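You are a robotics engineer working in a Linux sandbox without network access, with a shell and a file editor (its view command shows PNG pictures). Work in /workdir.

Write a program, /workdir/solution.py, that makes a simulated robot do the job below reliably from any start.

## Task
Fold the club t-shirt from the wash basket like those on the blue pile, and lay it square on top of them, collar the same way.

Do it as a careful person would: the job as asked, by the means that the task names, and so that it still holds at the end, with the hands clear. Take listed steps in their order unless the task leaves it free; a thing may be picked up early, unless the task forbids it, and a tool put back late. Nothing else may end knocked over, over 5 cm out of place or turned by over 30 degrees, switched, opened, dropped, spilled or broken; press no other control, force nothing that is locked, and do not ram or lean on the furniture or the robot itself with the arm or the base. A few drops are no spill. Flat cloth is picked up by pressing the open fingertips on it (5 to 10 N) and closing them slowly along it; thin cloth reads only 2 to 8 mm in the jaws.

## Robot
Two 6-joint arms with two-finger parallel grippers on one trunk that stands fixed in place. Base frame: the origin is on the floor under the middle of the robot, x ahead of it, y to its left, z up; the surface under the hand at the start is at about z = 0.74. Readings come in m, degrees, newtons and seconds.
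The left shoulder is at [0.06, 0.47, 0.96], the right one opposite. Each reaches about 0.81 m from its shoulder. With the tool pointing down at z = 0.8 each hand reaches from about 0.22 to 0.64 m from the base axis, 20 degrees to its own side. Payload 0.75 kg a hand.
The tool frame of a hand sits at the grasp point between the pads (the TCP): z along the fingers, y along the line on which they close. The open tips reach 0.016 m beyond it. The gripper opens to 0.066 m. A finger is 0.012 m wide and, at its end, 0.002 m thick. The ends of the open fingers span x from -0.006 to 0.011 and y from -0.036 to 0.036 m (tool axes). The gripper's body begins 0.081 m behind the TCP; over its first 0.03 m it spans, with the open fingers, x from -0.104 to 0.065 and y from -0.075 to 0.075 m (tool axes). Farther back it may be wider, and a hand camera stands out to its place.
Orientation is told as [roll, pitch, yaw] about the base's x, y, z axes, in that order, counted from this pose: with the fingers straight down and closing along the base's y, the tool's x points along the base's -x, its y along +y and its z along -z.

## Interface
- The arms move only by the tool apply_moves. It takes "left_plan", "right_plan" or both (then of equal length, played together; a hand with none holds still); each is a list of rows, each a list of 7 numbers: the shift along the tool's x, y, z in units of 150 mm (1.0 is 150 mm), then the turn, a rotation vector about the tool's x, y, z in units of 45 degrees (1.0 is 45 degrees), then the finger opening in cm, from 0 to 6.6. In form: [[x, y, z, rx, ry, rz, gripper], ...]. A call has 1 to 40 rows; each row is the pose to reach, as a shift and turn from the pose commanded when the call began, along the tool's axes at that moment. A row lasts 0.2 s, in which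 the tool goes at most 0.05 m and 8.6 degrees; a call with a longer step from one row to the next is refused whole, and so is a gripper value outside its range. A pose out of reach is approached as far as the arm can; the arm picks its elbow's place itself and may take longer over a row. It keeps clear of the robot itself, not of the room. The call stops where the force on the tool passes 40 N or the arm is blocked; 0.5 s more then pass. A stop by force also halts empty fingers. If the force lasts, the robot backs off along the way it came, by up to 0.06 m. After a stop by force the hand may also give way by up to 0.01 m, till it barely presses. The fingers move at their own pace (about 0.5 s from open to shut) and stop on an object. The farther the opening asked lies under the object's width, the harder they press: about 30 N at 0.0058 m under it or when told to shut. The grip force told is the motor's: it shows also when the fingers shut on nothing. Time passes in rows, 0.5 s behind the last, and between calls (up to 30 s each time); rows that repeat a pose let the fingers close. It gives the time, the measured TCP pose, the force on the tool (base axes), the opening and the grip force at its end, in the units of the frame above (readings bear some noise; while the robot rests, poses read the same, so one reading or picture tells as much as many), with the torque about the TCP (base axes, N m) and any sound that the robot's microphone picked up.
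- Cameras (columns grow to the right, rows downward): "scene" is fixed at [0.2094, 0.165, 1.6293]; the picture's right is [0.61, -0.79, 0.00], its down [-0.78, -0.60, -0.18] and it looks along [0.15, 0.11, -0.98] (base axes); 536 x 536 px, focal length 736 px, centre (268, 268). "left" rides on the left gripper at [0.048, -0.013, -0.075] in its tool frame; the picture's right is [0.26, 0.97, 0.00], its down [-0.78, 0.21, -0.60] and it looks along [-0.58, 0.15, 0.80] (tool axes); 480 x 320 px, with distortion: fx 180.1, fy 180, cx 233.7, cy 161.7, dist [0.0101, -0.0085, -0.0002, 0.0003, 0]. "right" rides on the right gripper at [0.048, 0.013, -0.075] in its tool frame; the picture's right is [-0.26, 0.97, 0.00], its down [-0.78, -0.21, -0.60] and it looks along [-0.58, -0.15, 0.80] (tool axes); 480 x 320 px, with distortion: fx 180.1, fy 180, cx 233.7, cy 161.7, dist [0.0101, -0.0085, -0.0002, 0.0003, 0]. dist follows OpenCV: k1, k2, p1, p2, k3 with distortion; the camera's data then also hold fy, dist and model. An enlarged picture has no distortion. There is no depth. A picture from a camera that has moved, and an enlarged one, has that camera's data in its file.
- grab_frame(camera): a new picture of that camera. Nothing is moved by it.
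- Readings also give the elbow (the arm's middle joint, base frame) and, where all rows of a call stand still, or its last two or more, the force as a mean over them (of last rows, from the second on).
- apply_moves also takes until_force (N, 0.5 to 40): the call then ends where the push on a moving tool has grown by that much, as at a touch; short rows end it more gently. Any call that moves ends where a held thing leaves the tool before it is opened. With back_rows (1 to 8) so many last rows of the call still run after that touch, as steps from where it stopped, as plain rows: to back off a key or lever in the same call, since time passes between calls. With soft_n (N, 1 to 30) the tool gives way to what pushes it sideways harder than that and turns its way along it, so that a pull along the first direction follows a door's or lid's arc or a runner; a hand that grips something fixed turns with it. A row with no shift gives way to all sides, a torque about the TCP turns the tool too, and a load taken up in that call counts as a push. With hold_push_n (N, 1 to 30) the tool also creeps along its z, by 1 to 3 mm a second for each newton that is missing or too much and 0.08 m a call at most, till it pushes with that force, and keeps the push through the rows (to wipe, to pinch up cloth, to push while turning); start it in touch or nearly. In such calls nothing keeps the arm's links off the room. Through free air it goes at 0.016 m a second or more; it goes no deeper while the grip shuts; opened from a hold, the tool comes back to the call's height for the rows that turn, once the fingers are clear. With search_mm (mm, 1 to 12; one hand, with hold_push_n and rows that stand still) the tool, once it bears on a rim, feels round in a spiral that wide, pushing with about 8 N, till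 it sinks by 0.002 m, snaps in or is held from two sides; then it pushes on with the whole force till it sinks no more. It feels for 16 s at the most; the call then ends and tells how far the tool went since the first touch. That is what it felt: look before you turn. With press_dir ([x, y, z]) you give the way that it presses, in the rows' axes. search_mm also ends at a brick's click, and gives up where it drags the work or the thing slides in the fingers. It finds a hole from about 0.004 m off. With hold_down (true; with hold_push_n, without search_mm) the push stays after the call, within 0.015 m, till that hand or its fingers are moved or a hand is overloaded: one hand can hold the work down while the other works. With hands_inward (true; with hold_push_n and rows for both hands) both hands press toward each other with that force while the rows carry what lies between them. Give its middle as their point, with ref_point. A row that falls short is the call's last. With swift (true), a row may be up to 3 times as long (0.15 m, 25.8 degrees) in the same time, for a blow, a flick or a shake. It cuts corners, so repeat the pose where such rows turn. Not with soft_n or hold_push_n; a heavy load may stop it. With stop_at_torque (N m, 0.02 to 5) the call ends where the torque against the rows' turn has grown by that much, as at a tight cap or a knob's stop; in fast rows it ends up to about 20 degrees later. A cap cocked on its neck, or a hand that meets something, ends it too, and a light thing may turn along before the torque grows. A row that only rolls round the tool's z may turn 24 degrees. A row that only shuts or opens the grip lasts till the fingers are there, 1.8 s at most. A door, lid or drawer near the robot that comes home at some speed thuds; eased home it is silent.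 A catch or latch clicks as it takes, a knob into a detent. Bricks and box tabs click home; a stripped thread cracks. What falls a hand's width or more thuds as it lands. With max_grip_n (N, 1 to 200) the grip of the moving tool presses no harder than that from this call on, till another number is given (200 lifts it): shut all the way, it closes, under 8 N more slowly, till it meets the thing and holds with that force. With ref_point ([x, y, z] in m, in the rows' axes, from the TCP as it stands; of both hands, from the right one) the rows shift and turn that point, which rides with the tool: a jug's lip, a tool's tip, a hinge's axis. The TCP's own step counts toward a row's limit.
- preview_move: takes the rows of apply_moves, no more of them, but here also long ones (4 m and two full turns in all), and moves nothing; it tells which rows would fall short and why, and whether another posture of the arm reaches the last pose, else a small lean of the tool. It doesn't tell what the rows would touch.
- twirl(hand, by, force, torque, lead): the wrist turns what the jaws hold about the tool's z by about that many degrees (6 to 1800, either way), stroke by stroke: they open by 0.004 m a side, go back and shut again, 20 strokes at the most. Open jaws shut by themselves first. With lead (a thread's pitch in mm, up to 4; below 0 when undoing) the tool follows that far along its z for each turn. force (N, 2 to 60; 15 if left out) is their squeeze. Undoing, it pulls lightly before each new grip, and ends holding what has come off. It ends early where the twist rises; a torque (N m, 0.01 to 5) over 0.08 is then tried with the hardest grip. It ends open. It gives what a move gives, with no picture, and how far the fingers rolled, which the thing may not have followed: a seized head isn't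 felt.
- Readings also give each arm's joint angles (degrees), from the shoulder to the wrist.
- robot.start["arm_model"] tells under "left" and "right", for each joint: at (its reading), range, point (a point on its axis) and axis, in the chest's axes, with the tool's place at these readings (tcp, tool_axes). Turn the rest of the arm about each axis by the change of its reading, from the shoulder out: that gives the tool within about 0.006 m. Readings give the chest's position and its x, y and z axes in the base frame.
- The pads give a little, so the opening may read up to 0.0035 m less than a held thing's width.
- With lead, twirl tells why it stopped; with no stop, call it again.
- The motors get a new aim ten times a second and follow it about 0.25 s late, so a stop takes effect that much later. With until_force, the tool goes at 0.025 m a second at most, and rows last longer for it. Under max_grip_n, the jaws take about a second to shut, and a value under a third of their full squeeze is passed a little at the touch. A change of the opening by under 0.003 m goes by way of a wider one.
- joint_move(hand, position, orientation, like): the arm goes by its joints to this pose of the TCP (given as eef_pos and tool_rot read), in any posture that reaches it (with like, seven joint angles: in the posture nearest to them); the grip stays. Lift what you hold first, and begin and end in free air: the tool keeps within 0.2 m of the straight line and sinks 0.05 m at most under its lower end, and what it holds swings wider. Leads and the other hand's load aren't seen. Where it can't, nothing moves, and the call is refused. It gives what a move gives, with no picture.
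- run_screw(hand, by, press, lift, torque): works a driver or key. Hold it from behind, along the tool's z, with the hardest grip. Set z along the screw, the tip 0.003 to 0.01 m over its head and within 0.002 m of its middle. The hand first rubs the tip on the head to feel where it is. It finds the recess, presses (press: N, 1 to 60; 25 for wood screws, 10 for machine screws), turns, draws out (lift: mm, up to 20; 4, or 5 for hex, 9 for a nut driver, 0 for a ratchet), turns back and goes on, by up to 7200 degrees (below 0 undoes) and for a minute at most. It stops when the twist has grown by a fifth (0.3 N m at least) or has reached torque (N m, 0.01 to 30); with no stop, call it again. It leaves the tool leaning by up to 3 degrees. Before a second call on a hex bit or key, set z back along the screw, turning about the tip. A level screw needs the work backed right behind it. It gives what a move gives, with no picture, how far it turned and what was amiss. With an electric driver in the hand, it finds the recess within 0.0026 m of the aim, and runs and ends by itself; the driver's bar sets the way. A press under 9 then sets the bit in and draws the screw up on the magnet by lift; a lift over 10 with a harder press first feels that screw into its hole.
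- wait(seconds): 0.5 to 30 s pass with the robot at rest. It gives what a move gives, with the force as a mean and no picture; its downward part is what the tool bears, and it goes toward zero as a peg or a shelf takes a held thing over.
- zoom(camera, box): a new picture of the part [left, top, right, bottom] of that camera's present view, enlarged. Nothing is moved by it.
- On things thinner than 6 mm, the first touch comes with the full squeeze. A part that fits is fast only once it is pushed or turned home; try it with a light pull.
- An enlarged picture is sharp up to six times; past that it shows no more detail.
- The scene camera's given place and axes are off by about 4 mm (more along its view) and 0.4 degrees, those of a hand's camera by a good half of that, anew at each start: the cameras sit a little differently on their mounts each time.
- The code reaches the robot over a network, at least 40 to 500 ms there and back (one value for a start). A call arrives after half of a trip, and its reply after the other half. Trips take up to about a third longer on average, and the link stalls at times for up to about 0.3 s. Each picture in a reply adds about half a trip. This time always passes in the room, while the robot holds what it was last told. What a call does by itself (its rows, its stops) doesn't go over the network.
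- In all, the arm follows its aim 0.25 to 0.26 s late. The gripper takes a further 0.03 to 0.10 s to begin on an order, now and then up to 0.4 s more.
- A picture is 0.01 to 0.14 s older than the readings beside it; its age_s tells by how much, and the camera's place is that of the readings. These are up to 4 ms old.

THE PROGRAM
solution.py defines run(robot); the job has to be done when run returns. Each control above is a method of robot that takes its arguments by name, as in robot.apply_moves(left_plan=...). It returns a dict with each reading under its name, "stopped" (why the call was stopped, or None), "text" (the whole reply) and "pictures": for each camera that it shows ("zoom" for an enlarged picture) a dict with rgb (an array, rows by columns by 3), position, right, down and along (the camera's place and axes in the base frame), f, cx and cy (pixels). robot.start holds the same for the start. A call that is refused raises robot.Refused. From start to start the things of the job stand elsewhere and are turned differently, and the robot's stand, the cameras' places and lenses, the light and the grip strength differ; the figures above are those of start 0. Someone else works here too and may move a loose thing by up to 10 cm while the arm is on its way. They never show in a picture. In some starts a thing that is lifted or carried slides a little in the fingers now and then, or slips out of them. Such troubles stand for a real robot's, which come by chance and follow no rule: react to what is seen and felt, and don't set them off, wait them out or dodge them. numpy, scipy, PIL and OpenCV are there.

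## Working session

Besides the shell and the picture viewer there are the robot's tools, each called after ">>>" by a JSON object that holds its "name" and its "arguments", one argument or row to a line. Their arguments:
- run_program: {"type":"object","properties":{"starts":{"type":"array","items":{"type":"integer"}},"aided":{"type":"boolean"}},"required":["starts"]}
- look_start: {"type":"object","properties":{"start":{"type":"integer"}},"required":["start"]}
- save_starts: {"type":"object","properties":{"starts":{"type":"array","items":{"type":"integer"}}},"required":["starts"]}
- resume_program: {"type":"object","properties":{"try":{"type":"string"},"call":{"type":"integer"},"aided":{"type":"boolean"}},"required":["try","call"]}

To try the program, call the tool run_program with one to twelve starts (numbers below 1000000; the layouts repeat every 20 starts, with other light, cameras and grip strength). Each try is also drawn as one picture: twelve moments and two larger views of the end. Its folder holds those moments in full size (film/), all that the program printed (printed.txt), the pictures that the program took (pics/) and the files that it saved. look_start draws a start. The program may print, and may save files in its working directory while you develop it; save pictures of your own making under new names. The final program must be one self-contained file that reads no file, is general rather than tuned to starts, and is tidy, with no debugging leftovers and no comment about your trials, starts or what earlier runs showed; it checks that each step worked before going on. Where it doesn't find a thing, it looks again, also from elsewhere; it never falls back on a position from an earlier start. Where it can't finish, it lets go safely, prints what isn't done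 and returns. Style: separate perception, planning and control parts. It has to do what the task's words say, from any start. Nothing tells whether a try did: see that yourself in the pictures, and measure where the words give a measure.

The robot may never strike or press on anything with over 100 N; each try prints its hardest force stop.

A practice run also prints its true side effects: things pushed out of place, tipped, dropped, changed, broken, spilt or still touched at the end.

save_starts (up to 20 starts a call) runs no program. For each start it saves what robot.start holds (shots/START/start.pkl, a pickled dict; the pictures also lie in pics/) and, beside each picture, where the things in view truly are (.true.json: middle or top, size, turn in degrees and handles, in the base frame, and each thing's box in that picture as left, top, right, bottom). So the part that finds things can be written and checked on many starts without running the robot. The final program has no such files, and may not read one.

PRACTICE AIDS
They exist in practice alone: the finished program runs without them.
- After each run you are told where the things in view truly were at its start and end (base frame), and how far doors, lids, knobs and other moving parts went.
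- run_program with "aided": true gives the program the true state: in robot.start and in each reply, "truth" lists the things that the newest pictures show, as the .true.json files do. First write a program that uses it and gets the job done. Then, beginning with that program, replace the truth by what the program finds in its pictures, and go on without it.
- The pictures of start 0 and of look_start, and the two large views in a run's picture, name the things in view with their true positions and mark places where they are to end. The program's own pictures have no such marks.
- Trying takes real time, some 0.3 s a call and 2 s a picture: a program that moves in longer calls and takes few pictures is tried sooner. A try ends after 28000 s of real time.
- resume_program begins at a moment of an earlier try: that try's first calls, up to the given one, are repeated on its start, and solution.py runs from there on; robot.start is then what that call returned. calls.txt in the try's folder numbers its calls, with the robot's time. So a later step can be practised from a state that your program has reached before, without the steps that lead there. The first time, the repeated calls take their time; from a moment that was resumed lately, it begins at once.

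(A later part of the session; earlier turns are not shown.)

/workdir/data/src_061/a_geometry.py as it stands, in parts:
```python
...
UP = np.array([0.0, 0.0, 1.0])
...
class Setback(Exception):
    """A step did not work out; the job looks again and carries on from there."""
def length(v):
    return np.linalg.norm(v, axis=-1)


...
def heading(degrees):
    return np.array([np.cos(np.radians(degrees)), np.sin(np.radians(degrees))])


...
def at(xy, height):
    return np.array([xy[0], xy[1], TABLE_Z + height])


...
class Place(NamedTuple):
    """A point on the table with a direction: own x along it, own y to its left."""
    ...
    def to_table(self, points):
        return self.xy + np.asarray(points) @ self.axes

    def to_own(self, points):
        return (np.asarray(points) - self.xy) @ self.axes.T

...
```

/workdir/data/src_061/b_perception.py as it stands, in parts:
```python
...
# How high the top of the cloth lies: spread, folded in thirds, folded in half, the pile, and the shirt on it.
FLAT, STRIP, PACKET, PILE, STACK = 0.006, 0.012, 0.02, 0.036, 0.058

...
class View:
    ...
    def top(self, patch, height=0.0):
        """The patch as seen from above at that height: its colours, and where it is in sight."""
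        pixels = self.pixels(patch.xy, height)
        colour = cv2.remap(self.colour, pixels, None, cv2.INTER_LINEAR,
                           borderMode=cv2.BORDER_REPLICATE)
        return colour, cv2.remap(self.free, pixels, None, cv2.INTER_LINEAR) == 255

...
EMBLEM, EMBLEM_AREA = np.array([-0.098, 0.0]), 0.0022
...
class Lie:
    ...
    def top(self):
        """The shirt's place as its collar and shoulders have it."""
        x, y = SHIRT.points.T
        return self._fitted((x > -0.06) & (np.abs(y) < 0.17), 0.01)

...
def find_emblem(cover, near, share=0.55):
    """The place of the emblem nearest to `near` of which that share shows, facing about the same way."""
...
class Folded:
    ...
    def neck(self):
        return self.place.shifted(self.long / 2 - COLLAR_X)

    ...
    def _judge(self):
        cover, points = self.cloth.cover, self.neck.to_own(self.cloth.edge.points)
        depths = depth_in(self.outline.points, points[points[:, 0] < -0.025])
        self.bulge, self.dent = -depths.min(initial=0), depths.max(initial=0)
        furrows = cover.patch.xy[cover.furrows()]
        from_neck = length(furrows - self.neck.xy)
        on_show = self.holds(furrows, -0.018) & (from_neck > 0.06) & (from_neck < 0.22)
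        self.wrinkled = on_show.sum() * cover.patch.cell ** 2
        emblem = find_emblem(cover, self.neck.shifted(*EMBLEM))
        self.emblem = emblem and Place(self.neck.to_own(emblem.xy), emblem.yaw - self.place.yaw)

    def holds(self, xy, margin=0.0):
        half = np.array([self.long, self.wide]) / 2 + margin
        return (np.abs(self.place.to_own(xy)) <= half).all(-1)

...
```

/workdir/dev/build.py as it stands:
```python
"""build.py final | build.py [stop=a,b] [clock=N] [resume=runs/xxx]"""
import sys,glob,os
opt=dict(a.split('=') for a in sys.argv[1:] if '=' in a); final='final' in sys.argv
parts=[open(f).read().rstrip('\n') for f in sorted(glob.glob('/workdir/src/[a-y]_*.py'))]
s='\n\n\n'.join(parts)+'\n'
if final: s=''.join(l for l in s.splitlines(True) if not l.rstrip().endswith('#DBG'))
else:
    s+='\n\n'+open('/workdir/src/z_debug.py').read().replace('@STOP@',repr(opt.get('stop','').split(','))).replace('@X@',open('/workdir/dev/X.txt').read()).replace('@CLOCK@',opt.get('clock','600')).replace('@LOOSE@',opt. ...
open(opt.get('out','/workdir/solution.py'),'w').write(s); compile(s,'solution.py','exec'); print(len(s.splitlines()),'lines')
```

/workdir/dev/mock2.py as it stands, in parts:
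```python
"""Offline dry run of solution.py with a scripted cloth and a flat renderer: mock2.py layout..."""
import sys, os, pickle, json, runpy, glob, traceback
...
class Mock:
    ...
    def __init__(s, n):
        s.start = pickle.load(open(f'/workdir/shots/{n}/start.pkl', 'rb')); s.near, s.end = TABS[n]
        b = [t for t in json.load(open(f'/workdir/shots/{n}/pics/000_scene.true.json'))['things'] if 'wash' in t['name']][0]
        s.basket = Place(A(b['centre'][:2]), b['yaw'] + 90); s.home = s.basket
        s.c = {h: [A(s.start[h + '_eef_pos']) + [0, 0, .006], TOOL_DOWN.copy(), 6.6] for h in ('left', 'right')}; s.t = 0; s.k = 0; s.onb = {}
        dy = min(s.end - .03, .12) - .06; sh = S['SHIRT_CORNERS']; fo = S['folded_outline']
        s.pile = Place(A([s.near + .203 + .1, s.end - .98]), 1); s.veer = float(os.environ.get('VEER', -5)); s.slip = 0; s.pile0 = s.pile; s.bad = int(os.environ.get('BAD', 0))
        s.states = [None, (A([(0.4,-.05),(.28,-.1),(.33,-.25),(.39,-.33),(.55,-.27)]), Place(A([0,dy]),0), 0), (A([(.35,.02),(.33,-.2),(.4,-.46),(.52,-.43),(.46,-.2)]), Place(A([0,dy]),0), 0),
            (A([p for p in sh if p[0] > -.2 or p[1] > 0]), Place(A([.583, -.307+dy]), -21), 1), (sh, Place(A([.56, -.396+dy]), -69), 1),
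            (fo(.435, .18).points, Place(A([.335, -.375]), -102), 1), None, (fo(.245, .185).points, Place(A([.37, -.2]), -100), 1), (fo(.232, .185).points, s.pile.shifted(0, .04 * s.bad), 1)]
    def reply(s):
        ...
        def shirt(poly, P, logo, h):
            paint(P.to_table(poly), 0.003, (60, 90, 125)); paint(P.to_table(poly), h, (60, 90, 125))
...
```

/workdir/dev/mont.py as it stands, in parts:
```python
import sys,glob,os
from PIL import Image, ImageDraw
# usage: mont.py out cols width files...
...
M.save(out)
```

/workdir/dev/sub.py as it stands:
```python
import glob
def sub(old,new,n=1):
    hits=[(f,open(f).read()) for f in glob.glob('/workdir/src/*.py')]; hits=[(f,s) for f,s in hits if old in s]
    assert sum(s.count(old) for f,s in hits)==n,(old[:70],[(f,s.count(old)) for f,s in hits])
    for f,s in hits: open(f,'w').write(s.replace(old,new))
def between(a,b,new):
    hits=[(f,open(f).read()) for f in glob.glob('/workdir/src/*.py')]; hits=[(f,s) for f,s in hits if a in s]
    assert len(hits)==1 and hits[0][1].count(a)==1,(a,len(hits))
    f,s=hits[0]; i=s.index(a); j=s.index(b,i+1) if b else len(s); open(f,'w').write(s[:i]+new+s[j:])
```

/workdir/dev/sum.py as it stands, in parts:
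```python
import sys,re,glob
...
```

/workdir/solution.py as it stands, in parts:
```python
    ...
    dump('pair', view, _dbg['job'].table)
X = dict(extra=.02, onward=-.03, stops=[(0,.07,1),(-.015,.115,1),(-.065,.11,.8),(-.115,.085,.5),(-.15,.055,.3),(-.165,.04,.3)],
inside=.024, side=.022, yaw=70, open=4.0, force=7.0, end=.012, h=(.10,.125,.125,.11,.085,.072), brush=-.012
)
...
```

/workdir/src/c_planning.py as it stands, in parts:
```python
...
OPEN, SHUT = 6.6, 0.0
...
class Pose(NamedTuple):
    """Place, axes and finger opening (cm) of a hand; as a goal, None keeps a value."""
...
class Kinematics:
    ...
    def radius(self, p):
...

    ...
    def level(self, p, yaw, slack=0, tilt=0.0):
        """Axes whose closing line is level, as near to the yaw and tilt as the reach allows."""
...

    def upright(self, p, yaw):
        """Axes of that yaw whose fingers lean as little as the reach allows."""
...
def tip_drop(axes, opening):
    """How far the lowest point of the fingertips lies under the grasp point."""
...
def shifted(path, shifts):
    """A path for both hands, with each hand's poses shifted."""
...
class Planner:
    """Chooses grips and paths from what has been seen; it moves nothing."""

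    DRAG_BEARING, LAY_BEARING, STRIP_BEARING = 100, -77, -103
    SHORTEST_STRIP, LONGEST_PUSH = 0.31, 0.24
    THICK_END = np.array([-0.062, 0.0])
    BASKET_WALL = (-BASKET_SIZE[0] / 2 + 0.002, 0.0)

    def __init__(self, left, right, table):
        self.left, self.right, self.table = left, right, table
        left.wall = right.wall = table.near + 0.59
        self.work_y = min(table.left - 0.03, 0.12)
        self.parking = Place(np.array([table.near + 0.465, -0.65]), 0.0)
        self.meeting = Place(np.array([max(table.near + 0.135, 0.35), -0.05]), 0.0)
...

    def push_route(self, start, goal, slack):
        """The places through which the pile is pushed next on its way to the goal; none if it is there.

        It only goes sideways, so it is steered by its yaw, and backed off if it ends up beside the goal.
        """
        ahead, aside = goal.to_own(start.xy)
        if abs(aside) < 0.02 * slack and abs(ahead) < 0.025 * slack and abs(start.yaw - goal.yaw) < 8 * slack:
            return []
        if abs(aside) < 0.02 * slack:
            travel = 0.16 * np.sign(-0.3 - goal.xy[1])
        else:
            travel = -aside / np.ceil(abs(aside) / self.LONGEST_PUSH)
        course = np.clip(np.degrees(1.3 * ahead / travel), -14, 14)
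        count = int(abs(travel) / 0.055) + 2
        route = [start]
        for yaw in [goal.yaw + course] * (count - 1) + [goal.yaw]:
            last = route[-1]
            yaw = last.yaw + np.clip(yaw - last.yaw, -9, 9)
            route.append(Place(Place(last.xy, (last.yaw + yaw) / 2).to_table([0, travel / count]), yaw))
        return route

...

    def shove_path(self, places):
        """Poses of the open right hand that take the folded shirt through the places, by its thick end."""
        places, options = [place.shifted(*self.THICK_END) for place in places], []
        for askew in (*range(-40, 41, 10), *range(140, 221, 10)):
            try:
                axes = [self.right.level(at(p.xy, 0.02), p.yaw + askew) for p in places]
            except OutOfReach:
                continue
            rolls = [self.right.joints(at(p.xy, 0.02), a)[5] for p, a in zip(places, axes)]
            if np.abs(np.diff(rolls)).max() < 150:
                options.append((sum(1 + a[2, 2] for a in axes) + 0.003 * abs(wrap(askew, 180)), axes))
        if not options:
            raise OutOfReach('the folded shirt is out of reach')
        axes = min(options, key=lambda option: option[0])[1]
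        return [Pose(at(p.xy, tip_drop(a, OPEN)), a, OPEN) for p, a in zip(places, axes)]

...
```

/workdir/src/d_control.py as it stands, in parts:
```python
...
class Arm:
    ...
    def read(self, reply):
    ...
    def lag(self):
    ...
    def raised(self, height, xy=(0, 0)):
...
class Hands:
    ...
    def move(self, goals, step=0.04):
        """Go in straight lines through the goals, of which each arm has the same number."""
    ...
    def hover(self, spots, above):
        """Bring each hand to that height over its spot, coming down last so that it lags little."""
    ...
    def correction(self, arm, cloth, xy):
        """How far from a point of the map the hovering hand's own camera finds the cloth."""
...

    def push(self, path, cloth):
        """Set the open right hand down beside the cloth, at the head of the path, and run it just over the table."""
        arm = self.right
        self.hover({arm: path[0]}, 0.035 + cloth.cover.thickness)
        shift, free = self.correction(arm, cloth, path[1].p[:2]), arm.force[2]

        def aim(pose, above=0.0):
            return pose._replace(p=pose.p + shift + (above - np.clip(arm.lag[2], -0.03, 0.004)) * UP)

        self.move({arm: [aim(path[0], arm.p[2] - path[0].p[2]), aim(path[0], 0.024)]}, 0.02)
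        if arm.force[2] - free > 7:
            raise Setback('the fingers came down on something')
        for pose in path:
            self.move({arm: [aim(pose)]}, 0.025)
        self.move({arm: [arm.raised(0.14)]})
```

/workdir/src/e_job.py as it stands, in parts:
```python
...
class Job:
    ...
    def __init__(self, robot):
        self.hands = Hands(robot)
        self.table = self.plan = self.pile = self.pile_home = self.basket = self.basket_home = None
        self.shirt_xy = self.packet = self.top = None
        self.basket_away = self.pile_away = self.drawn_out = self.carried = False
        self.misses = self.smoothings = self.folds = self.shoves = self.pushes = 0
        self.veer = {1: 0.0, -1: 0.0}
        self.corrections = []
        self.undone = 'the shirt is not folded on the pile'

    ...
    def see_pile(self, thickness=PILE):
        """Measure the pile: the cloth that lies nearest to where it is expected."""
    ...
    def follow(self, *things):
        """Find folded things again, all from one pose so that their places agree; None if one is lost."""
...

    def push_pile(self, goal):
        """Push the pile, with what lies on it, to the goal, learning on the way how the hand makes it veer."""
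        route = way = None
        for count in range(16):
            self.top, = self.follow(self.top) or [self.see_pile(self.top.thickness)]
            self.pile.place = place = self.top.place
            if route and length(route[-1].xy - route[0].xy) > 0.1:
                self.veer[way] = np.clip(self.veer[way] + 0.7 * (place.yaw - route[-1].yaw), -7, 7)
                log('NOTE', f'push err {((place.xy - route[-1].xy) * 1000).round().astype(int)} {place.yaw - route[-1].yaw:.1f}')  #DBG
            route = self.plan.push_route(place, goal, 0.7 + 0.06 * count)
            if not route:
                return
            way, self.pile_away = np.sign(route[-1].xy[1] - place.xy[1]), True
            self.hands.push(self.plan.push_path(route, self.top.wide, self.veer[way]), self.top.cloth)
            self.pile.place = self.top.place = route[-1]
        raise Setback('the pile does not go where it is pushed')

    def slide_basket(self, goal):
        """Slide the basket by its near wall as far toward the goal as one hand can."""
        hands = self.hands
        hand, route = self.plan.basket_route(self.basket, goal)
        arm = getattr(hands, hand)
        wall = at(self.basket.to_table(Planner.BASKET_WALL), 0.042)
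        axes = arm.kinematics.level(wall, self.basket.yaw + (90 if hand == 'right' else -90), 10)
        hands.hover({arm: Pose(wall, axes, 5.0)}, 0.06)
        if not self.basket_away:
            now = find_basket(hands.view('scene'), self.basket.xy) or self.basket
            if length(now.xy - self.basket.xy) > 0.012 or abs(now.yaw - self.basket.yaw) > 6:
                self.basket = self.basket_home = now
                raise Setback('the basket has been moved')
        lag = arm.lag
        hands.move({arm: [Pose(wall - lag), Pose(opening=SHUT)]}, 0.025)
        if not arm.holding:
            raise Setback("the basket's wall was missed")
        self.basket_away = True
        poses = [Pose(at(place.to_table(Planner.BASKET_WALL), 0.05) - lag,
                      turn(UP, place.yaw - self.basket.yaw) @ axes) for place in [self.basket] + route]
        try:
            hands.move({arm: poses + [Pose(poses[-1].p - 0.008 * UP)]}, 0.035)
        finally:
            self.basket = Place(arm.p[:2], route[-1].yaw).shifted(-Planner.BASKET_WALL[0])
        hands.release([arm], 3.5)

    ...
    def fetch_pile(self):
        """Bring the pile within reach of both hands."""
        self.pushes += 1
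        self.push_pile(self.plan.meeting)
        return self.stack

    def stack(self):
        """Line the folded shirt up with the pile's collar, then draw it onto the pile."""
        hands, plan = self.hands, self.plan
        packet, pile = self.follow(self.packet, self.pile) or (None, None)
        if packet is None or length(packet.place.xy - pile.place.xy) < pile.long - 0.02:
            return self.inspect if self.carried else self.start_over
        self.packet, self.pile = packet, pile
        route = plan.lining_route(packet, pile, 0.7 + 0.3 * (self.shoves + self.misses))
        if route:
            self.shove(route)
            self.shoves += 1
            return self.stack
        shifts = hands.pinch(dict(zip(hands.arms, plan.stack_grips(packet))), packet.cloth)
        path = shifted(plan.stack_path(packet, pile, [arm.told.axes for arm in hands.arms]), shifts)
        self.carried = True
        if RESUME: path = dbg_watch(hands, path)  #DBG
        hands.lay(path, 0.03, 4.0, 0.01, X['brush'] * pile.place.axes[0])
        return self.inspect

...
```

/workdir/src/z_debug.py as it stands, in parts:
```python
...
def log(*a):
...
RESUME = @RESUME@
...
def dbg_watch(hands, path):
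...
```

View /tmp/m.png

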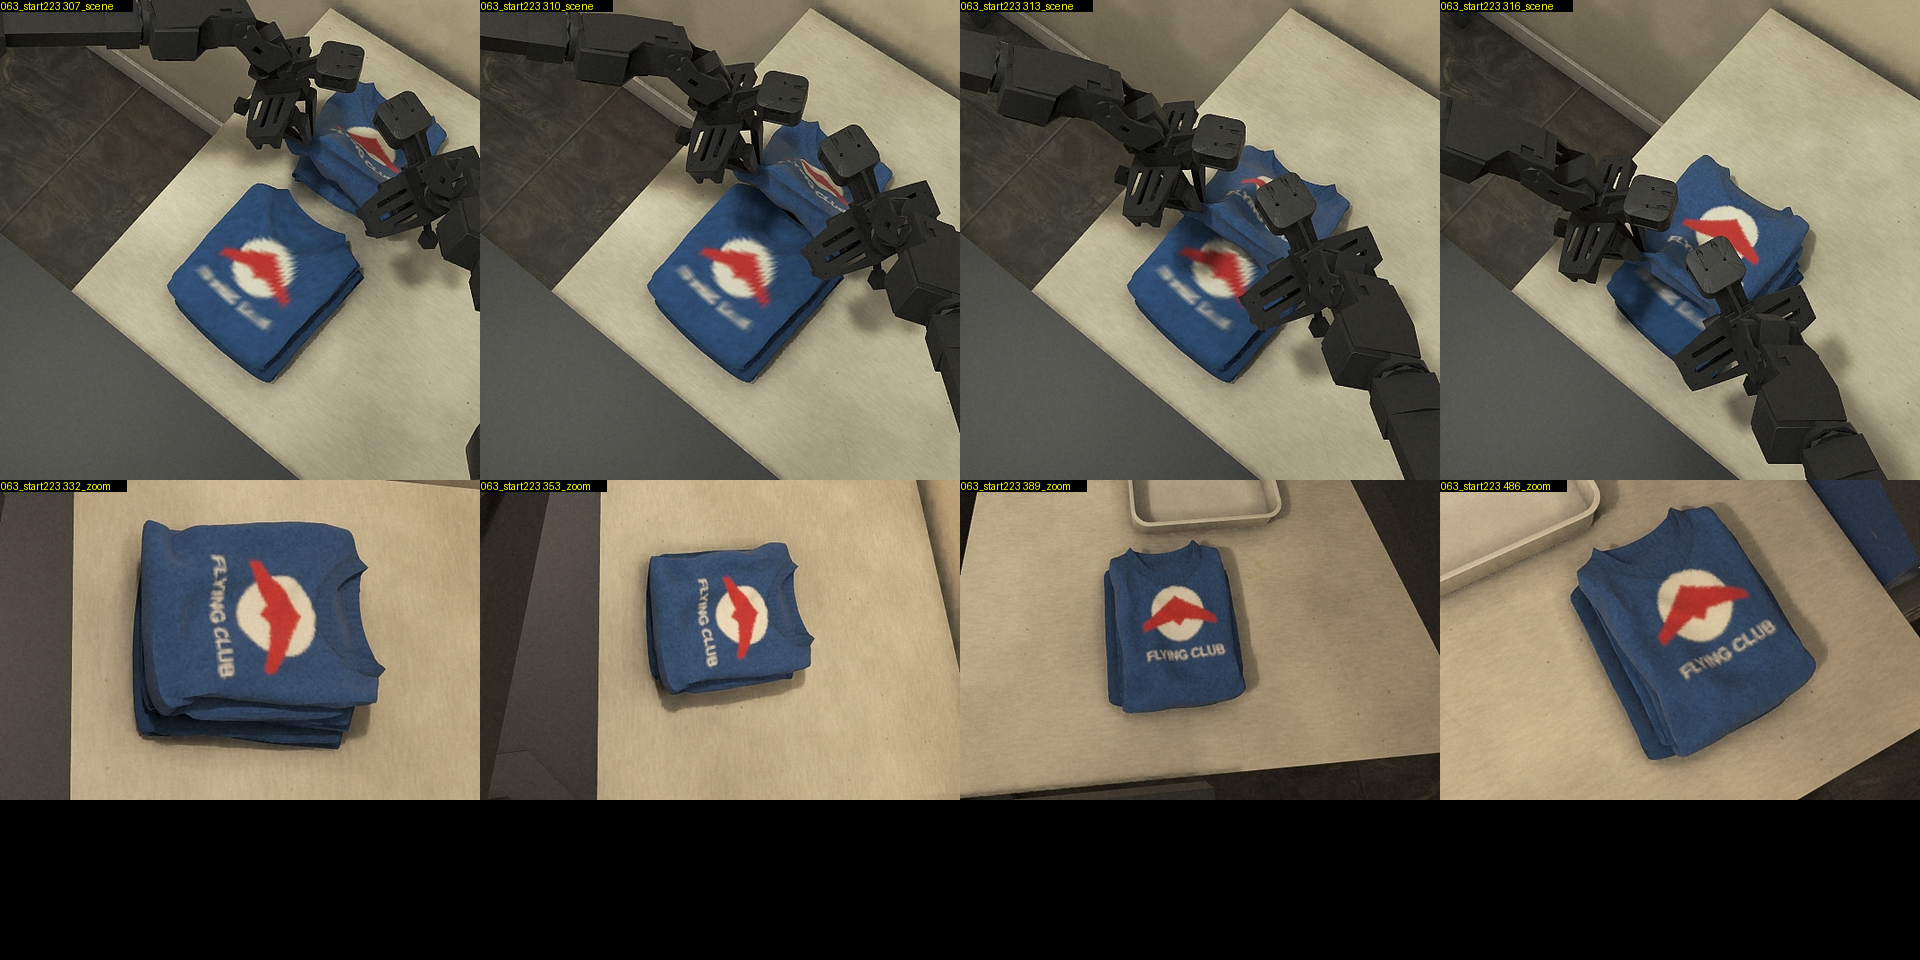

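```bash
cd /workdir && cp -r src data/src_063
cd dev && cat > /tmp/e.py <<'EOF'
from sub import *
between("    def push_route(self", "    def shove_path", '''    def meeting_place(self, packet):
        """Where the pile lies in line with the waiting shirt."""
        yaw = np.clip(packet.place.yaw, -5, 5)
        y = packet.place.xy[1] - 0.28 * heading(yaw)[1]
        return Place(np.array([self.meeting.xy[0], np.clip(y, -0.07, 0.0)]), yaw)

    def push_route(self, start, goal):
        """The hand that pushes the pile next on its way to the goal, and the places it pushes it through.

        The pile only goes sideways, so it is steered by its yaw.
        """
        ahead, aside = start.xy - goal.xy
        hand, travel = 'right', -aside / np.ceil(abs(aside) / self.LONGEST_PUSH)
        if aside > 0 and start.xy[1] > self.HANDOVER_Y + 0.04:
            hand, travel = 'left', max(goal.xy[1], self.HANDOVER_Y) - start.xy[1]
        course = np.clip(np.degrees(1.3 * ahead / travel), -12, 12)
        count = int(abs(travel) / 0.055) + 2
        route = [start]
        for yaw in [course] * (count - 1) + [goal.yaw]:
            last = route[-1]
            yaw = last.yaw + np.clip(yaw - last.yaw, -9, 9)
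            route.append(Place(Place(last.xy, (last.yaw + yaw) / 2).to_table([0, travel / count]), yaw))
        return hand, route

    def push_path(self, kinematics, route, wide, veer):
        """Poses of an open hand at the side of the pile, from just before it to just clear of it.

        Where there is room the tips lead, so that the tapering fingers push only the lowest shirt.
        """
        way = np.sign(route[-1].xy[1] - route[0].xy[1])
        poses = []
        for place in [route[0].shifted(0, -0.032 * way), *route, route[-1].shifted(0, -0.025 * way)]:
            p, yaw = at(place.to_table([0, -way * (wide / 2 + 0.002)]), 0.025), place.yaw + 90 * way - veer
            if p[1] < self.table.right + 0.2 and kinematics.radius(p) > 0.6:
                axes = kinematics.upright(p, yaw)
            else:
                axes = kinematics.level(p, yaw, tilt=np.clip(250 * (p[1] - self.table.right - 0.12), 0, 25))
            poses.append(Pose(at(p, tip_drop(axes, OPEN) + 0.007), axes, OPEN))
        return poses

''')
sub("    SHORTEST_STRIP, LONGEST_PUSH = 0.31, 0.24\n", "    SHORTEST_STRIP, LONGEST_PUSH, HANDOVER_Y = 0.31, 0.29, -0.2\n")
between("    def push(self, path, cloth)", None, '''    def push(self, arm, path, cloth):
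        """Set the open hand down beside the cloth, at the head of the path, and run it just over the table."""
        def aim(pose, above=0.0):
            return pose._replace(p=pose.p + (above - np.clip(arm.lag[2], -0.03, 0.004)) * UP)

        self.hover({arm: path[0]}, 0.035 + cloth.cover.thickness)
        head = path[0]._replace(p=path[0].p + self.correction(arm, cloth, path[1].p[:2]) * [0, 1, 0])
        free = arm.force[2]
        self.move({arm: [aim(head, arm.p[2] - head.p[2]), aim(head, 0.024)]}, 0.02)
        if arm.force[2] - free > 7:
            raise Setback('the fingers came down on something')
        for pose in [head] + path[1:]:
            self.move({arm: [aim(pose)]}, 0.025)
        self.move({arm: [arm.raised(0.14)]})
''')
between("    def push_pile(self", "    def slide_basket", '''    def push_pile(self, goal):
        """Push the pile, with what lies on it, to the goal, learning on the way how it answers to the hand."""
        aim, route, manner = goal, None, None
        for slack in np.linspace(0.7, 1.6, 16):
            self.top, = self.follow(self.top) or [self.see_pile(self.top.thickness)]
            self.pile.place = place = self.top.place
            ahead, aside = place.xy - goal.xy
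            if route: log('NOTE', f'push err {((place.xy - route[-1].xy) * 1000).round().astype(int)} {place.yaw - route[-1].yaw:.1f}')  #DBG
            if route and length(route[-1].xy - route[0].xy) > 0.1:
                self.veer[manner] = np.clip(self.veer[manner] + 0.7 * (place.yaw - route[-1].yaw), -7, 7)
            if route and abs(route[-1].xy[1] - aim.xy[1]) < 0.01:
                aim = aim.shifted(0, np.clip(-aside, -0.02, 0.02))
            abreast = abs(aside) < 0.02 * slack
            if abreast and abs(ahead) < 0.022 * slack and abs(place.yaw - goal.yaw) < 8 * slack:
                return
            run_up = goal.shifted(0, 0.16 * np.sign(-0.3 - goal.xy[1]))
            hand, route = self.plan.push_route(place, run_up if abreast else aim)
            arm, manner = getattr(self.hands, hand), (hand, route[-1].xy[1] > place.xy[1])
            path = self.plan.push_path(arm.kinematics, route, self.pile.wide, self.veer.setdefault(manner, 0.0))
            self.pile_away = True
            self.hands.push(arm, path, self.top.cloth)
            self.pile.place = self.top.place = route[-1]
        raise Setback('the pile does not go where it is pushed')

''')
sub("""        self.veer = {1: 0.0, -1: 0.0}
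        self.corrections = []
""", """        self.veer, self.corrections = {}, []
""")
sub("self.push_pile(self.plan.meeting)", "self.push_pile(self.plan.meeting_place(self.packet))")
sub("0.036, 0.058", "0.038, 0.068")
sub("""        on_show = self.holds(furrows, -0.018) & (from_neck > 0.06) & (from_neck < 0.22)
        self.wrinkled = on_show.sum() * cover.patch.cell ** 2
        emblem = find_emblem(cover, self.neck.shifted(*EMBLEM))
""", """        emblem = find_emblem(cover, self.neck.shifted(*EMBLEM))
        on_show = self.holds(furrows, -0.018) & (from_neck > 0.06) & (from_neck < 0.22) \\
            & (np.abs((emblem or self.neck).to_own(furrows)[:, 1]) < 0.06)
        self.wrinkled = on_show.sum() * cover.patch.cell ** 2
""")
sub("0.7 + 0.3 * (self.shoves + self.misses))", "0.9 + 0.3 * (self.shoves + self.misses))")
sub("        if RESUME: path = dbg_watch(hands, path)  #DBG\n", "")
s=open('mock2.py').read().replace('.1005','.091')
open('mock2.py','w').write(s)
EOF
PYTHONPATH=. python3 /tmp/e.py; sed -i 's/extra=.02,/extra=.028,/; s/end=.012/end=.007/' X.txt; cd ..; sed -i 's/fo(.245, .185)/fo(.253, .185)/' dev/mock2.py; python3 dev/build.py clock=900 && (VEER=5 python3 -W ignore dev/mock2.py 0 10 & python3 -W ignore dev/mock2.py 12 3; wait) && grep -E "STEP|NOTE|SETB|PILE seen" /tmp/mock12/log.txt | cut -c1-100 | tail -32
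```

```text
1986 lines
0 state 8 time 314 basket [0.001 0.001] pile [0.01 0.01] 2 slip 0.014
10 state 8 time 334 basket [0.001 0.001] pile [0.012 0.01 ] 2 slip 0.017
12 state 8 time 355 basket [0.007 0.004] pile [-0. -0.] 0 slip 0.017
  close 0.050 t 223 row 15 swift True [0.54 0.02 0.88] [ 0.54 -0.12  0.88]
  close 0.050 t 227 row 0 swift False [0.54 0.02 0.88] [ 0.54 -0.12  0.88]
  close 0.050 t 228 row 0 swift False [0.54 0.02 0.81] [ 0.54 -0.12  0.81]
3 state 8 time 332 basket [ 0.005 -0.001] pile [0.001 0.01 ] 0 slip 0.016
STEP stage at 154.0
NOTE fine
STEP fetch_pile at 158.79999999999998
PILE seen [ 0.43  -0.901] 0.6 
PILE seen [ 0.405 -0.632] -2.1 
NOTE push err [ 25 -11] -5.1
PILE seen [ 0.38  -0.451] 1.6 
NOTE push err [  4 -10] -1.4
PILE seen [ 0.366 -0.258] -0.2 
NOTE push err [ 3 -6] -0.3
PILE seen [ 0.366 -0.057] -0.2 
NOTE push err [ 1 -7] -0.3
STEP stack at 243.69999999999985
NOTE rel [289   8] 0.1
PILE seen [ 0.366 -0.057] -0.2 
STEP inspect at 258.79999999999984
NOTE fine
STEP return_pile at 263.59999999999985
PILE seen [ 0.362 -0.061] -0.2 
PILE seen [ 0.37  -0.195] -2.1 
NOTE push err [-12   4] -5.1
PILE seen [ 0.389 -0.422] -2.0 
NOTE push err [-19   3] -5.0
PILE seen [ 0.422 -0.637] 1.8 
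NOTE push err [-6 19] -1.2
PILE seen [ 0.427 -0.893] -0.0 
NOTE push err [-4  4] -0.8
STEP inspect at 337.2000000000004
NOTE fine
STEP tidy_up at 337.2000000000004
STEP return_basket at 337.2000000000004
STEP return_basket at 351.8000000000004
```

```bash
cd /workdir && python3 dev/build.py clock=330 loose=2.0
```

```text
1986 lines
```

>>> {"name": "run_program", "arguments": {
  "starts": [240,242,244,249,250,255],
  "aided": true
}}

```text
start 240: the program ran to its end; ended at 344 s after 198 calls; force stops 0; side effects: none; picture: runs/064_start240/film.png
truly, at the start (base frame, m): blue club t-shirt middle [0.428, 0.219, 0.776], its own corners (two of the hem, then the upper outer ends) [[0.397, 0.19, 0.746], [0.416, 0.246, 0.745], [0.411, 0.309, 0.745], [0.458, 0.166, 0.745]], the middle of its top edge [0.451, 0.279, 0.769], 19% lying open; wash basket middle [0.419, 0.222, 0.77], turned -99.0 degrees
truly, at the end (base frame, m): blue club t-shirt middle [0.369, -0.14, 0.745], its own corners (two of the hem, then the upper outer ends) [[0.529, 0.072, 0.744], [0.267, 0.087, 0.746], [0.305, -0.245, 0.745], [0.579, -0.266, 0.744]], the middle of its top edge [0.326, -0.331, 0.742], 83% lying open
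spread: a pinch came up empty
spread: a pinch came up empty

start 242: the program ran to its end; ended at 353 s after 245 calls; force stops 0; side effects: club shirt is still touched; picture: runs/064_start242/film.png
truly, at the start (base frame, m): blue club t-shirt middle [0.466, -0.097, 0.776], its own corners (two of the hem, then the upper outer ends) [[0.449, -0.137, 0.746], [0.445, -0.078, 0.745], [0.414, -0.022, 0.745], [0.515, -0.134, 0.745]], the middle of its top edge [0.463, -0.033, 0.769], 20% lying open; wash basket middle [0.456, -0.099, 0.77], turned -75.0 degrees
truly, at the end (base frame, m): blue club t-shirt middle [0.394, -0.12, 0.765], its own corners (two of the hem, then the upper outer ends) [[0.359, -0.233, 0.75], [0.513, -0.308, 0.75], [0.356, -0.164, 0.741], [0.352, -0.044, 0.779]], the middle of its top edge [0.289, -0.033, 0.757], 36% lying open
spread: the cloth is not where it was seen
spread: the cloth is not where it was seen

start 244: the program ran to its end; ended at 338 s after 208 calls; force stops 0; side effects: none; picture: runs/064_start244/film.png
truly, at the start (base frame, m): blue club t-shirt middle [0.426, -0.02, 0.776], its own corners (two of the hem, then the upper outer ends) [[0.389, -0.041, 0.746], [0.421, 0.009, 0.745], [0.43, 0.072, 0.745], [0.443, -0.079, 0.745]], the middle of its top edge [0.462, 0.033, 0.769], 19% lying open; wash basket middle [0.417, -0.015, 0.77], turned -112.0 degrees
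truly, at the end (base frame, m): blue club t-shirt middle [0.357, -0.127, 0.754], its own corners (two of the hem, then the upper outer ends) [[0.528, -0.083, 0.75], [0.365, -0.307, 0.755], [0.364, -0.325, 0.751], [0.236, 0.087, 0.758]], the middle of its top edge [0.402, -0.084, 0.746], 45% lying open

start 249: the program ran to its end; ended at 365 s after 219 calls; force stops 0; side effects: none; picture: runs/064_start249/film.png
truly, at the start (base frame, m): blue club t-shirt middle [0.454, 0.03, 0.776], its own corners (two of the hem, then the upper outer ends) [[0.437, -0.009, 0.746], [0.433, 0.05, 0.745], [0.402, 0.106, 0.745], [0.503, -0.007, 0.745]], the middle of its top edge [0.451, 0.094, 0.769], 20% lying open; wash basket middle [0.445, 0.029, 0.77], turned -75.0 degrees
truly, at the end (base frame, m): blue club t-shirt middle [0.506, -0.148, 0.746], its own corners (two of the hem, then the upper outer ends) [[0.557, 0.108, 0.744], [0.324, 0.011, 0.747], [0.327, -0.31, 0.741], [0.585, -0.195, 0.741]], the middle of its top edge [0.587, -0.33, 0.742], 81% lying open; wash basket middle [0.644, -0.643, 0.77], turned -84.0 degrees

start 250: the program ran to its end; ended at 348 s after 170 calls; force stops 0; side effects: none; picture: runs/064_start250/film.png
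truly, at the start (base frame, m): blue club t-shirt middle [0.462, 0.105, 0.776], its own corners (two of the hem, then the upper outer ends) [[0.43, 0.077, 0.746], [0.451, 0.132, 0.745], [0.448, 0.195, 0.745], [0.491, 0.051, 0.745]], the middle of its top edge [0.487, 0.164, 0.769], 20% lying open; wash basket middle [0.453, 0.108, 0.77], turned -100.0 degrees
truly, at the end (base frame, m): blue club t-shirt middle [0.511, -0.148, 0.747], its own corners (two of the hem, then the upper outer ends) [[0.518, 0.081, 0.742], [0.44, 0.033, 0.742], [0.326, -0.262, 0.741], [0.59, -0.224, 0.741]], the middle of its top edge [0.573, -0.325, 0.742], 73% lying open; wash basket middle [0.7, -0.651, 0.77], turned -95.0 degrees

start 255: the program ran to its end; ended at 739 s after 471 calls; force stops 2, the hardest at 40 N; side effects: club pile tipped; club pile tipped; club pile on the floor; club pile on the floor; club shirt on the floor; club pile was pushed out of place; picture: runs/064_start255/film.png
truly, at the start (base frame, m): blue club t-shirt middle [0.472, -0.11, 0.776], its own corners (two of the hem, then the upper outer ends) [[0.437, -0.134, 0.746], [0.465, -0.082, 0.745], [0.47, -0.019, 0.745], [0.494, -0.168, 0.745]], the middle of its top edge [0.505, -0.055, 0.769], 19% lying open; wash basket middle [0.464, -0.106, 0.77], turned -108.0 degrees
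truly, at the end (base frame, m): blue club t-shirt middle [0.634, 0.143, 0.017], its own corners (two of the hem, then the upper outer ends) [[0.609, 0.007, 0.002], [0.64, 0.059, 0.005], [0.575, 0.199, 0.029], [0.596, 0.104, 0.012]], the middle of its top edge [0.588, 0.289, 0.011], 31% lying open
truly, parts that move: second tool cabinet drawer slides from 0 (shut) to 375 (open) mm: 0 at the start, 0 to 0 on the way, 0 at the end
fetch_pile: stopped in row 2 (right hand): the force on the tool passed its limit at 40 N (the readi
stack: the folded shirt is out of reach
stack: the folded shirt is out of reach
stack: the folded shirt is out of reach
stack: the folded shirt is out of reach
stack: the folded shirt is out of reach
stack: the folded shirt is out of reach
stack: the folded shirt is out of reach
stack: the folded shirt is out of reach
stack: the folded shirt is out of reach
tidy_up: stopped in row 2 (left hand): the force on the tool passed its limit at 40 N (the readings 
tidy_up: [ 0.51 -0.06  0.76] is out of reach
tidy_up: [ 0.51 -0.06  0.76] is out of reach
tidy_up: [ 0.51 -0.06  0.76] is out of reach
return_basket: a pose was out of reach
letting go: a pose was out of reach
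```

```bash
cd /workdir; python3 dev/sum.py 064; for n in 240 244; do python3 dev/mont.py /tmp/m$n.png 6 300 $(ls runs/064_start$n/d*_{lie,strip,packet}.png 2>/dev/null | sort); done
```

```text
== 240 DRAG -0.27 A.043(r2.5) | ENDS 0.24 A.050(r6.2 l3.9) | DRAG 0.63 A.058(r0.0) | !!a pinch came up empty(r0.0) | DRAG 0.63 A.058(r0.0) | !!a pinch came up empty(r0.0) | DRAG 0.61 A.058(r5.0) | ENDS 0.19 A.047(r3.9 l4.2) | SIDE-1 0.73 A.075(r4.2 l3.4) | DRAG 0.38 A.059(r3.9) | ENDS 0.44 A.060(r4.5 l5.3) | DRAG 0.43 A.060(r3.1) | SIDE-1 0.60 A.072(r6.7 l3.1) | tidy_up@344 | END 343.8 the shirt is not folded on the pile
== 242 DRAG -0.22 A.043(r5.3) | ENDS 0.09 A.049(r5.5 l3.6) | SIDE+1 1.01 A.087(r2.0 l2.9) | DRAG -0.22 A.234(r8.5) | ENDS -0.08 A.231 | !!the cloth is not where it was seen | DRAG -0.14 A.244(r4.6) | ENDS -0.13 A.245 | !!the cloth is not where it was seen | DRAG -0.08 A.242(r7.1) | DRAG -0.07 A.235(r5.6) | tidy_up@353 | END 353.0 the shirt is not folded on the pile
== 244 DRAG -0.17 A.048(r4.2) | ENDS 0.40 A.060(r3.3 l3.5) | SIDE+1 1.05 A.103(r3.2 l5.8) | SIDE-1 0.51 A.122(r3.3 l3.9) | SIDE+1 1.07 A.131(r4.2 l6.0) | FOLD 1.07 A.133(r4.0 l3.9) | halve@205 | L .438 W .163 b .006 d .009 em [-2 9] 2 wr .0 | wrong width 0.8(l7.3 r7.3) | stage@229 | L .271 W .168 b .010 d .009 em [-3 8] 2 wr .0 | sticking out 0.8, wrong length 1.2 | stage@245 | L .137 W .170 b .006 d .011 em None wr .0 | emblem not on top inf | DRAG -0.07 A.038(r3.9) | DRAG 0.10 A.049(r3.3) | ENDS 0.10 A.069(r4.7 l5.8) | tidy_up@338 | END 337.7 the shirt is not folded on the pile
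== 249 DRAG -0.26 A.045(r3.6) | ENDS 0.26 A.055(r6.5 l5.1) | DRAG 0.41 A.063(r1.7) | ENDS 0.47 A.067(r5.3 l4.9) | SIDE-1 0.77 A.082(r3.1 l3.6) | SIDE+1 0.33 A.107(r3.2 l3.1) | SIDE-1 1.01 A.125(r3.4 l3.9) | SIDE+1 0.98 A.123(r3.1 l3.6) | SIDE-1 1.00 A.121(r3.2 l3.2) | SIDE+1 1.07 A.125(r3.2 l3.6) | tidy_up@365 | END 365.3 the shirt is not folded on the pile
== 250 DRAG -0.30 A.040(r3.4) | ENDS 0.18 A.052(r4.4 l3.6) | SIDE+1 1.07 A.097(r5.7 l3.4) | SIDE-1 1.02 A.123(r3.1 l2.1) | SIDE+1 1.06 A.128(r3.4 l0.0) | SIDE-1 0.81 A.126(r3.6 l6.5) | SIDE+1 1.04 A.117(r3.6 l2.9) | SIDE-1 0.88 A.116(r3.4 l2.6) | SIDE+1 0.93 A.109(r3.4 l2.3) | tidy_up@348 | END 348.2 the shirt is not folded on the pile
== 255 DRAG -0.30 A.039(r8.2) | ENDS 0.36 A.057(r3.8 l3.8) | SIDE+1 0.92 A.089(r3.4 l3.2) | DRAG 0.24 A.111(r2.2) | ENDS 0.48 A.064(r7.2 l3.5) | SIDE-1 0.93 A.089(r5.8 l3.1) | SIDE+1 0.58 A.092(r3.2 l5.6) | SIDE-1 0.89 A.118(r3.0 l3.8) | SIDE+1 1.07 A.126(r3.0 l1.9) | FOLD 1.00 A.124(r3.8 l2.4) | halve@362 | L .431 W .168 b .008 d .023 em [ -8 -10] 4 wr .0 | fine(l0.4 r4.3) | stage@391 | L .272 W .171 b .014 d .007 em [-12 -8] 9 wr .0 | askew 1.3, sticking out 1.1, wrong length 1.2 | stage@411 | L .252 W .174 b .008 d .022 em [ 6 -3] 10 wr .0 | askew 1.5, not square 1.4 | fetch_pile@419 | !!stopped in row 2 (right hand): the force on the tool | fetch_pile@445 | push err [ 9 25] 2.9 | push err [-1 22] 1.1 | push err [ 4 15] -0.5 | stack@544 | rel [280 -28] -23.9 | !!the folded shirt is out of reach | stack@544 | rel [280 -28] -23.8 | !!the folded shirt is out of reach | stack@544 | rel [280 -28] -23.9 | !!the folded shirt is out of reach | stack@544 | rel [280 -28] -23.9 | !!the folded shirt is out of reach | stack@544 | rel [280 -28] -23.9 | !!the folded shirt is out of reach | stack@544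 | rel [280 -28] -23.8 | !!the folded shirt is out of reach | stack@544 | rel [280 -28] -23.9 | !!the folded shirt is out of reach | stack@544 | rel [280 -28] -23.9 | !!the folded shirt is out of reach | stack@544 | rel [280 -28] -23.9 | !!the folded shirt is out of reach | tidy_up@544 | !!stopped in row 2 (left hand): the force on the tool | tidy_up@592 | !![ 0.51 -0.06  0.76] is out of reach | tidy_up@615 | !![ 0.51 -0.06  0.76] is out of reach | tidy_up@636 | !![ 0.51 -0.06  0.76] is out of reach | tidy_up@657 | !!a pose was out of reach | END 737.1 the shirt is not folded on the pile
```

View /tmp/m240.png

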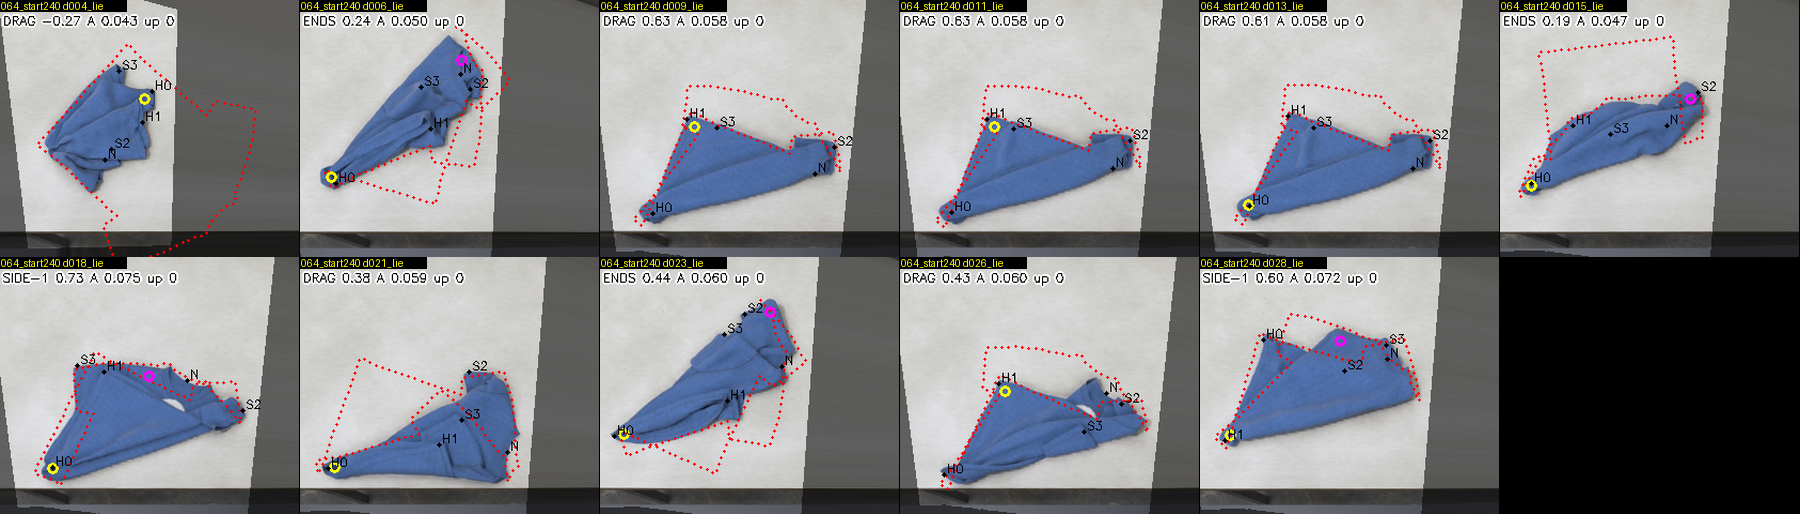

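View /tmp/m244.png

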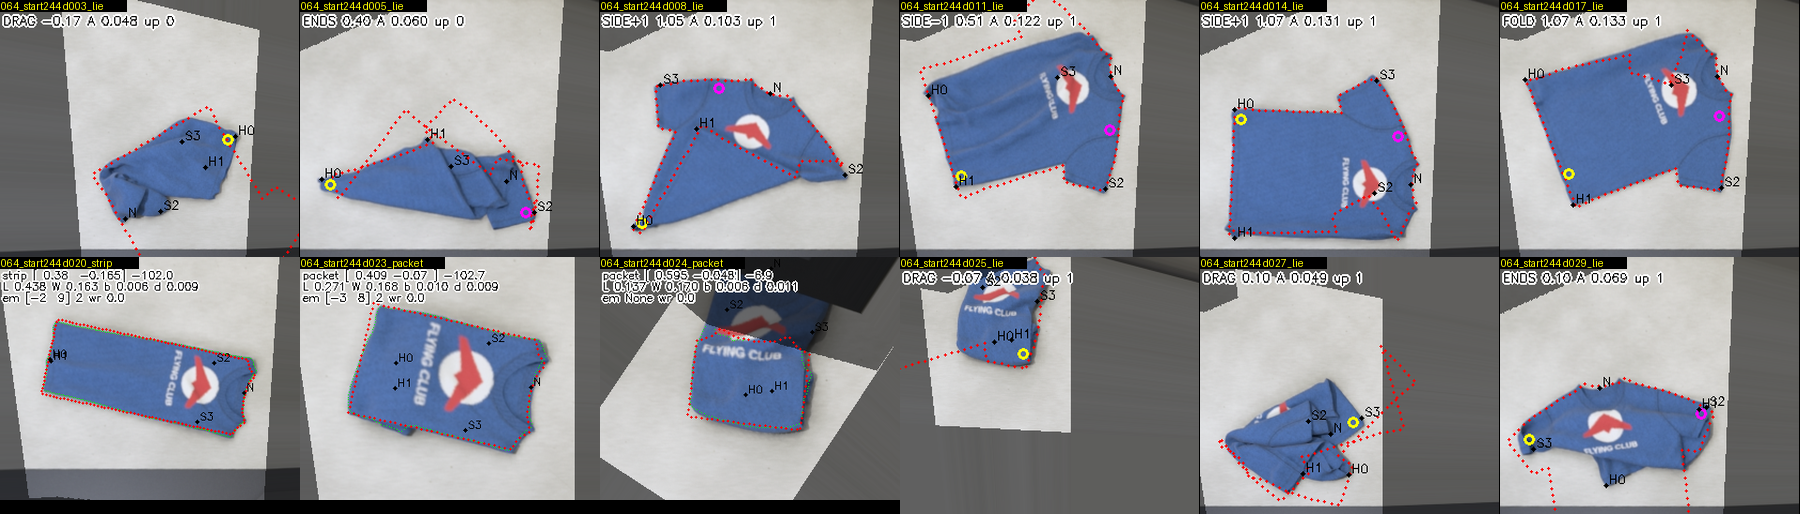

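```bash
cd /workdir && for n in 249 250 242 255; do python3 dev/mont.py /tmp/m$n.png 6 300 $(ls runs/064_start$n/d*_{lie,strip,packet,pair}.png 2>/dev/null | sort | head -24); done; grep -h "^LIE" runs/064_start{249,250}/log.txt | cut -c1-135
```

```text
LIE DRAG sc -0.26=0.41-0.70 sp 0.00 yaw -59 up 0 A 0.045|co 0.0 sh 0.0/0.0 sl 0.0/0.0|fl 0.0/0.9 he 0.2/0.9 TRUE [[0.369, -0.302, 0.752
LIE ENDS sc 0.26=0.63-0.36 sp 0.01 yaw -165 up 0 A 0.055|co 0.7 sh 0.7/0.5 sl 0.6/0.5|fl 0.0/0.1 he 0.0/0.0 TRUE [[0.291, 0.134, 0.748]
LIE DRAG sc 0.41=0.64-0.25 sp 0.00 yaw -35 up 0 A 0.063|co 0.0 sh 0.6/0.0 sl 0.5/0.1|fl 0.3/0.8 he 0.9/0.7 TRUE [[0.226, 0.079, 0.747],
LIE ENDS sc 0.47=0.64-0.16 sp 0.00 yaw 17 up 0 A 0.067|co 0.7 sh 0.5/1.0 sl 0.4/0.6|fl 0.3/0.1 he 0.4/0.2 TRUE [[0.316, -0.068, 0.742],
LIE SIDE-1 sc 0.77=0.78-0.03 sp 0.00 yaw -48 up 0 A 0.082|co 0.6 sh 0.5/0.7 sl 0.3/0.6|fl 0.2/0.3 he 0.9/0.7 TRUE [[0.457, 0.008, 0.742
LIE SIDE+1 sc 0.33=0.62-0.41 sp 0.00 yaw -94 up 1 A 0.107|co 0.9 sh 0.4/0.9 sl 0.0/0.7|fl 0.0/0.7 he 0.2/0.1 TRUE [[0.463, 0.074, 0.742
LIE SIDE-1 sc 1.01=0.89-0.00 sp 0.00 yaw -71 up 1 A 0.125|co 1.0 sh 0.9/0.7 sl 0.7/0.0|fl 0.9/0.0 he 1.0/0.9 TRUE [[0.55, 0.111, 0.742]
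LIE SIDE+1 sc 0.98=0.85-0.00 sp 0.00 yaw -94 up 1 A 0.123|co 0.9 sh 0.8/1.0 sl 0.0/0.7|fl 0.0/0.8 he 0.9/0.9 TRUE [[0.493, 0.079, 0.742
LIE SIDE-1 sc 1.00=0.88-0.01 sp 0.00 yaw -71 up 1 A 0.121|co 1.0 sh 1.0/0.5 sl 0.9/0.0|fl 0.8/0.0 he 0.9/0.9 TRUE [[0.562, 0.113, 0.742
LIE SIDE+1 sc 1.07=0.94-0.00 sp 0.00 yaw -93 up 1 A 0.125|co 0.9 sh 0.7/1.0 sl 0.0/0.9|fl 0.0/1.0 he 1.0/1.0 TRUE [[0.494, 0.089, 0.742
LIE DRAG sc -0.30=0.41-0.73 sp 0.00 yaw -60 up 0 A 0.040|co 0.0 sh 0.0/0.0 sl 0.0/0.0|fl 0.0/1.0 he 0.0/0.8 TRUE [[0.463, -0.239, 0.754
LIE ENDS sc 0.18=0.54-0.36 sp 0.00 yaw -4 up 0 A 0.052|co 0.6 sh 0.4/0.8 sl 0.7/0.3|fl 0.0/0.0 he 0.0/0.0 TRUE [[0.36, 0.126, 0.754], [
LIE SIDE+1 sc 1.07=0.96-0.00 sp 0.00 yaw -24 up 1 A 0.097|co 1.0 sh 0.9/1.0 sl 0.4/1.0|fl 0.0/1.0 he 0.1/0.7 TRUE [[0.257, 0.089, 0.743
LIE SIDE-1 sc 1.02=0.90-0.00 sp 0.00 yaw -72 up 1 A 0.123|co 0.9 sh 1.0/0.7 sl 0.9/0.0|fl 1.0/0.0 he 1.0/0.6 TRUE [[0.559, 0.117, 0.742
LIE SIDE+1 sc 1.06=0.93-0.00 sp 0.00 yaw -94 up 1 A 0.128|co 1.0 sh 0.8/1.0 sl 0.0/0.9|fl 0.0/0.9 he 0.9/0.9 TRUE [[0.538, 0.075, 0.741
LIE SIDE-1 sc 0.81=0.78-0.09 sp 0.00 yaw -70 up 1 A 0.126|co 1.0 sh 1.0/0.7 sl 1.0/0.0|fl 0.1/0.8 he 0.7/0.9 TRUE [[0.559, 0.114, 0.742
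LIE SIDE+1 sc 1.04=0.92-0.01 sp 0.00 yaw -85 up 1 A 0.117|co 1.0 sh 0.9/1.0 sl 0.0/1.0|fl 0.0/0.8 he 0.8/0.8 TRUE [[0.463, 0.094, 0.742
LIE SIDE-1 sc 0.88=0.78-0.04 sp 0.00 yaw -78 up 1 A 0.116|co 1.0 sh 1.0/0.6 sl 0.7/0.0|fl 0.6/0.0 he 0.8/0.4 TRUE [[0.554, 0.092, 0.747
LIE SIDE+1 sc 0.93=0.85-0.05 sp 0.00 yaw -82 up 1 A 0.109|co 1.0 sh 0.7/1.0 sl 0.1/1.0|fl 0.0/0.6 he 0.6/0.6 TRUE [[0.407, 0.045, 0.742
```

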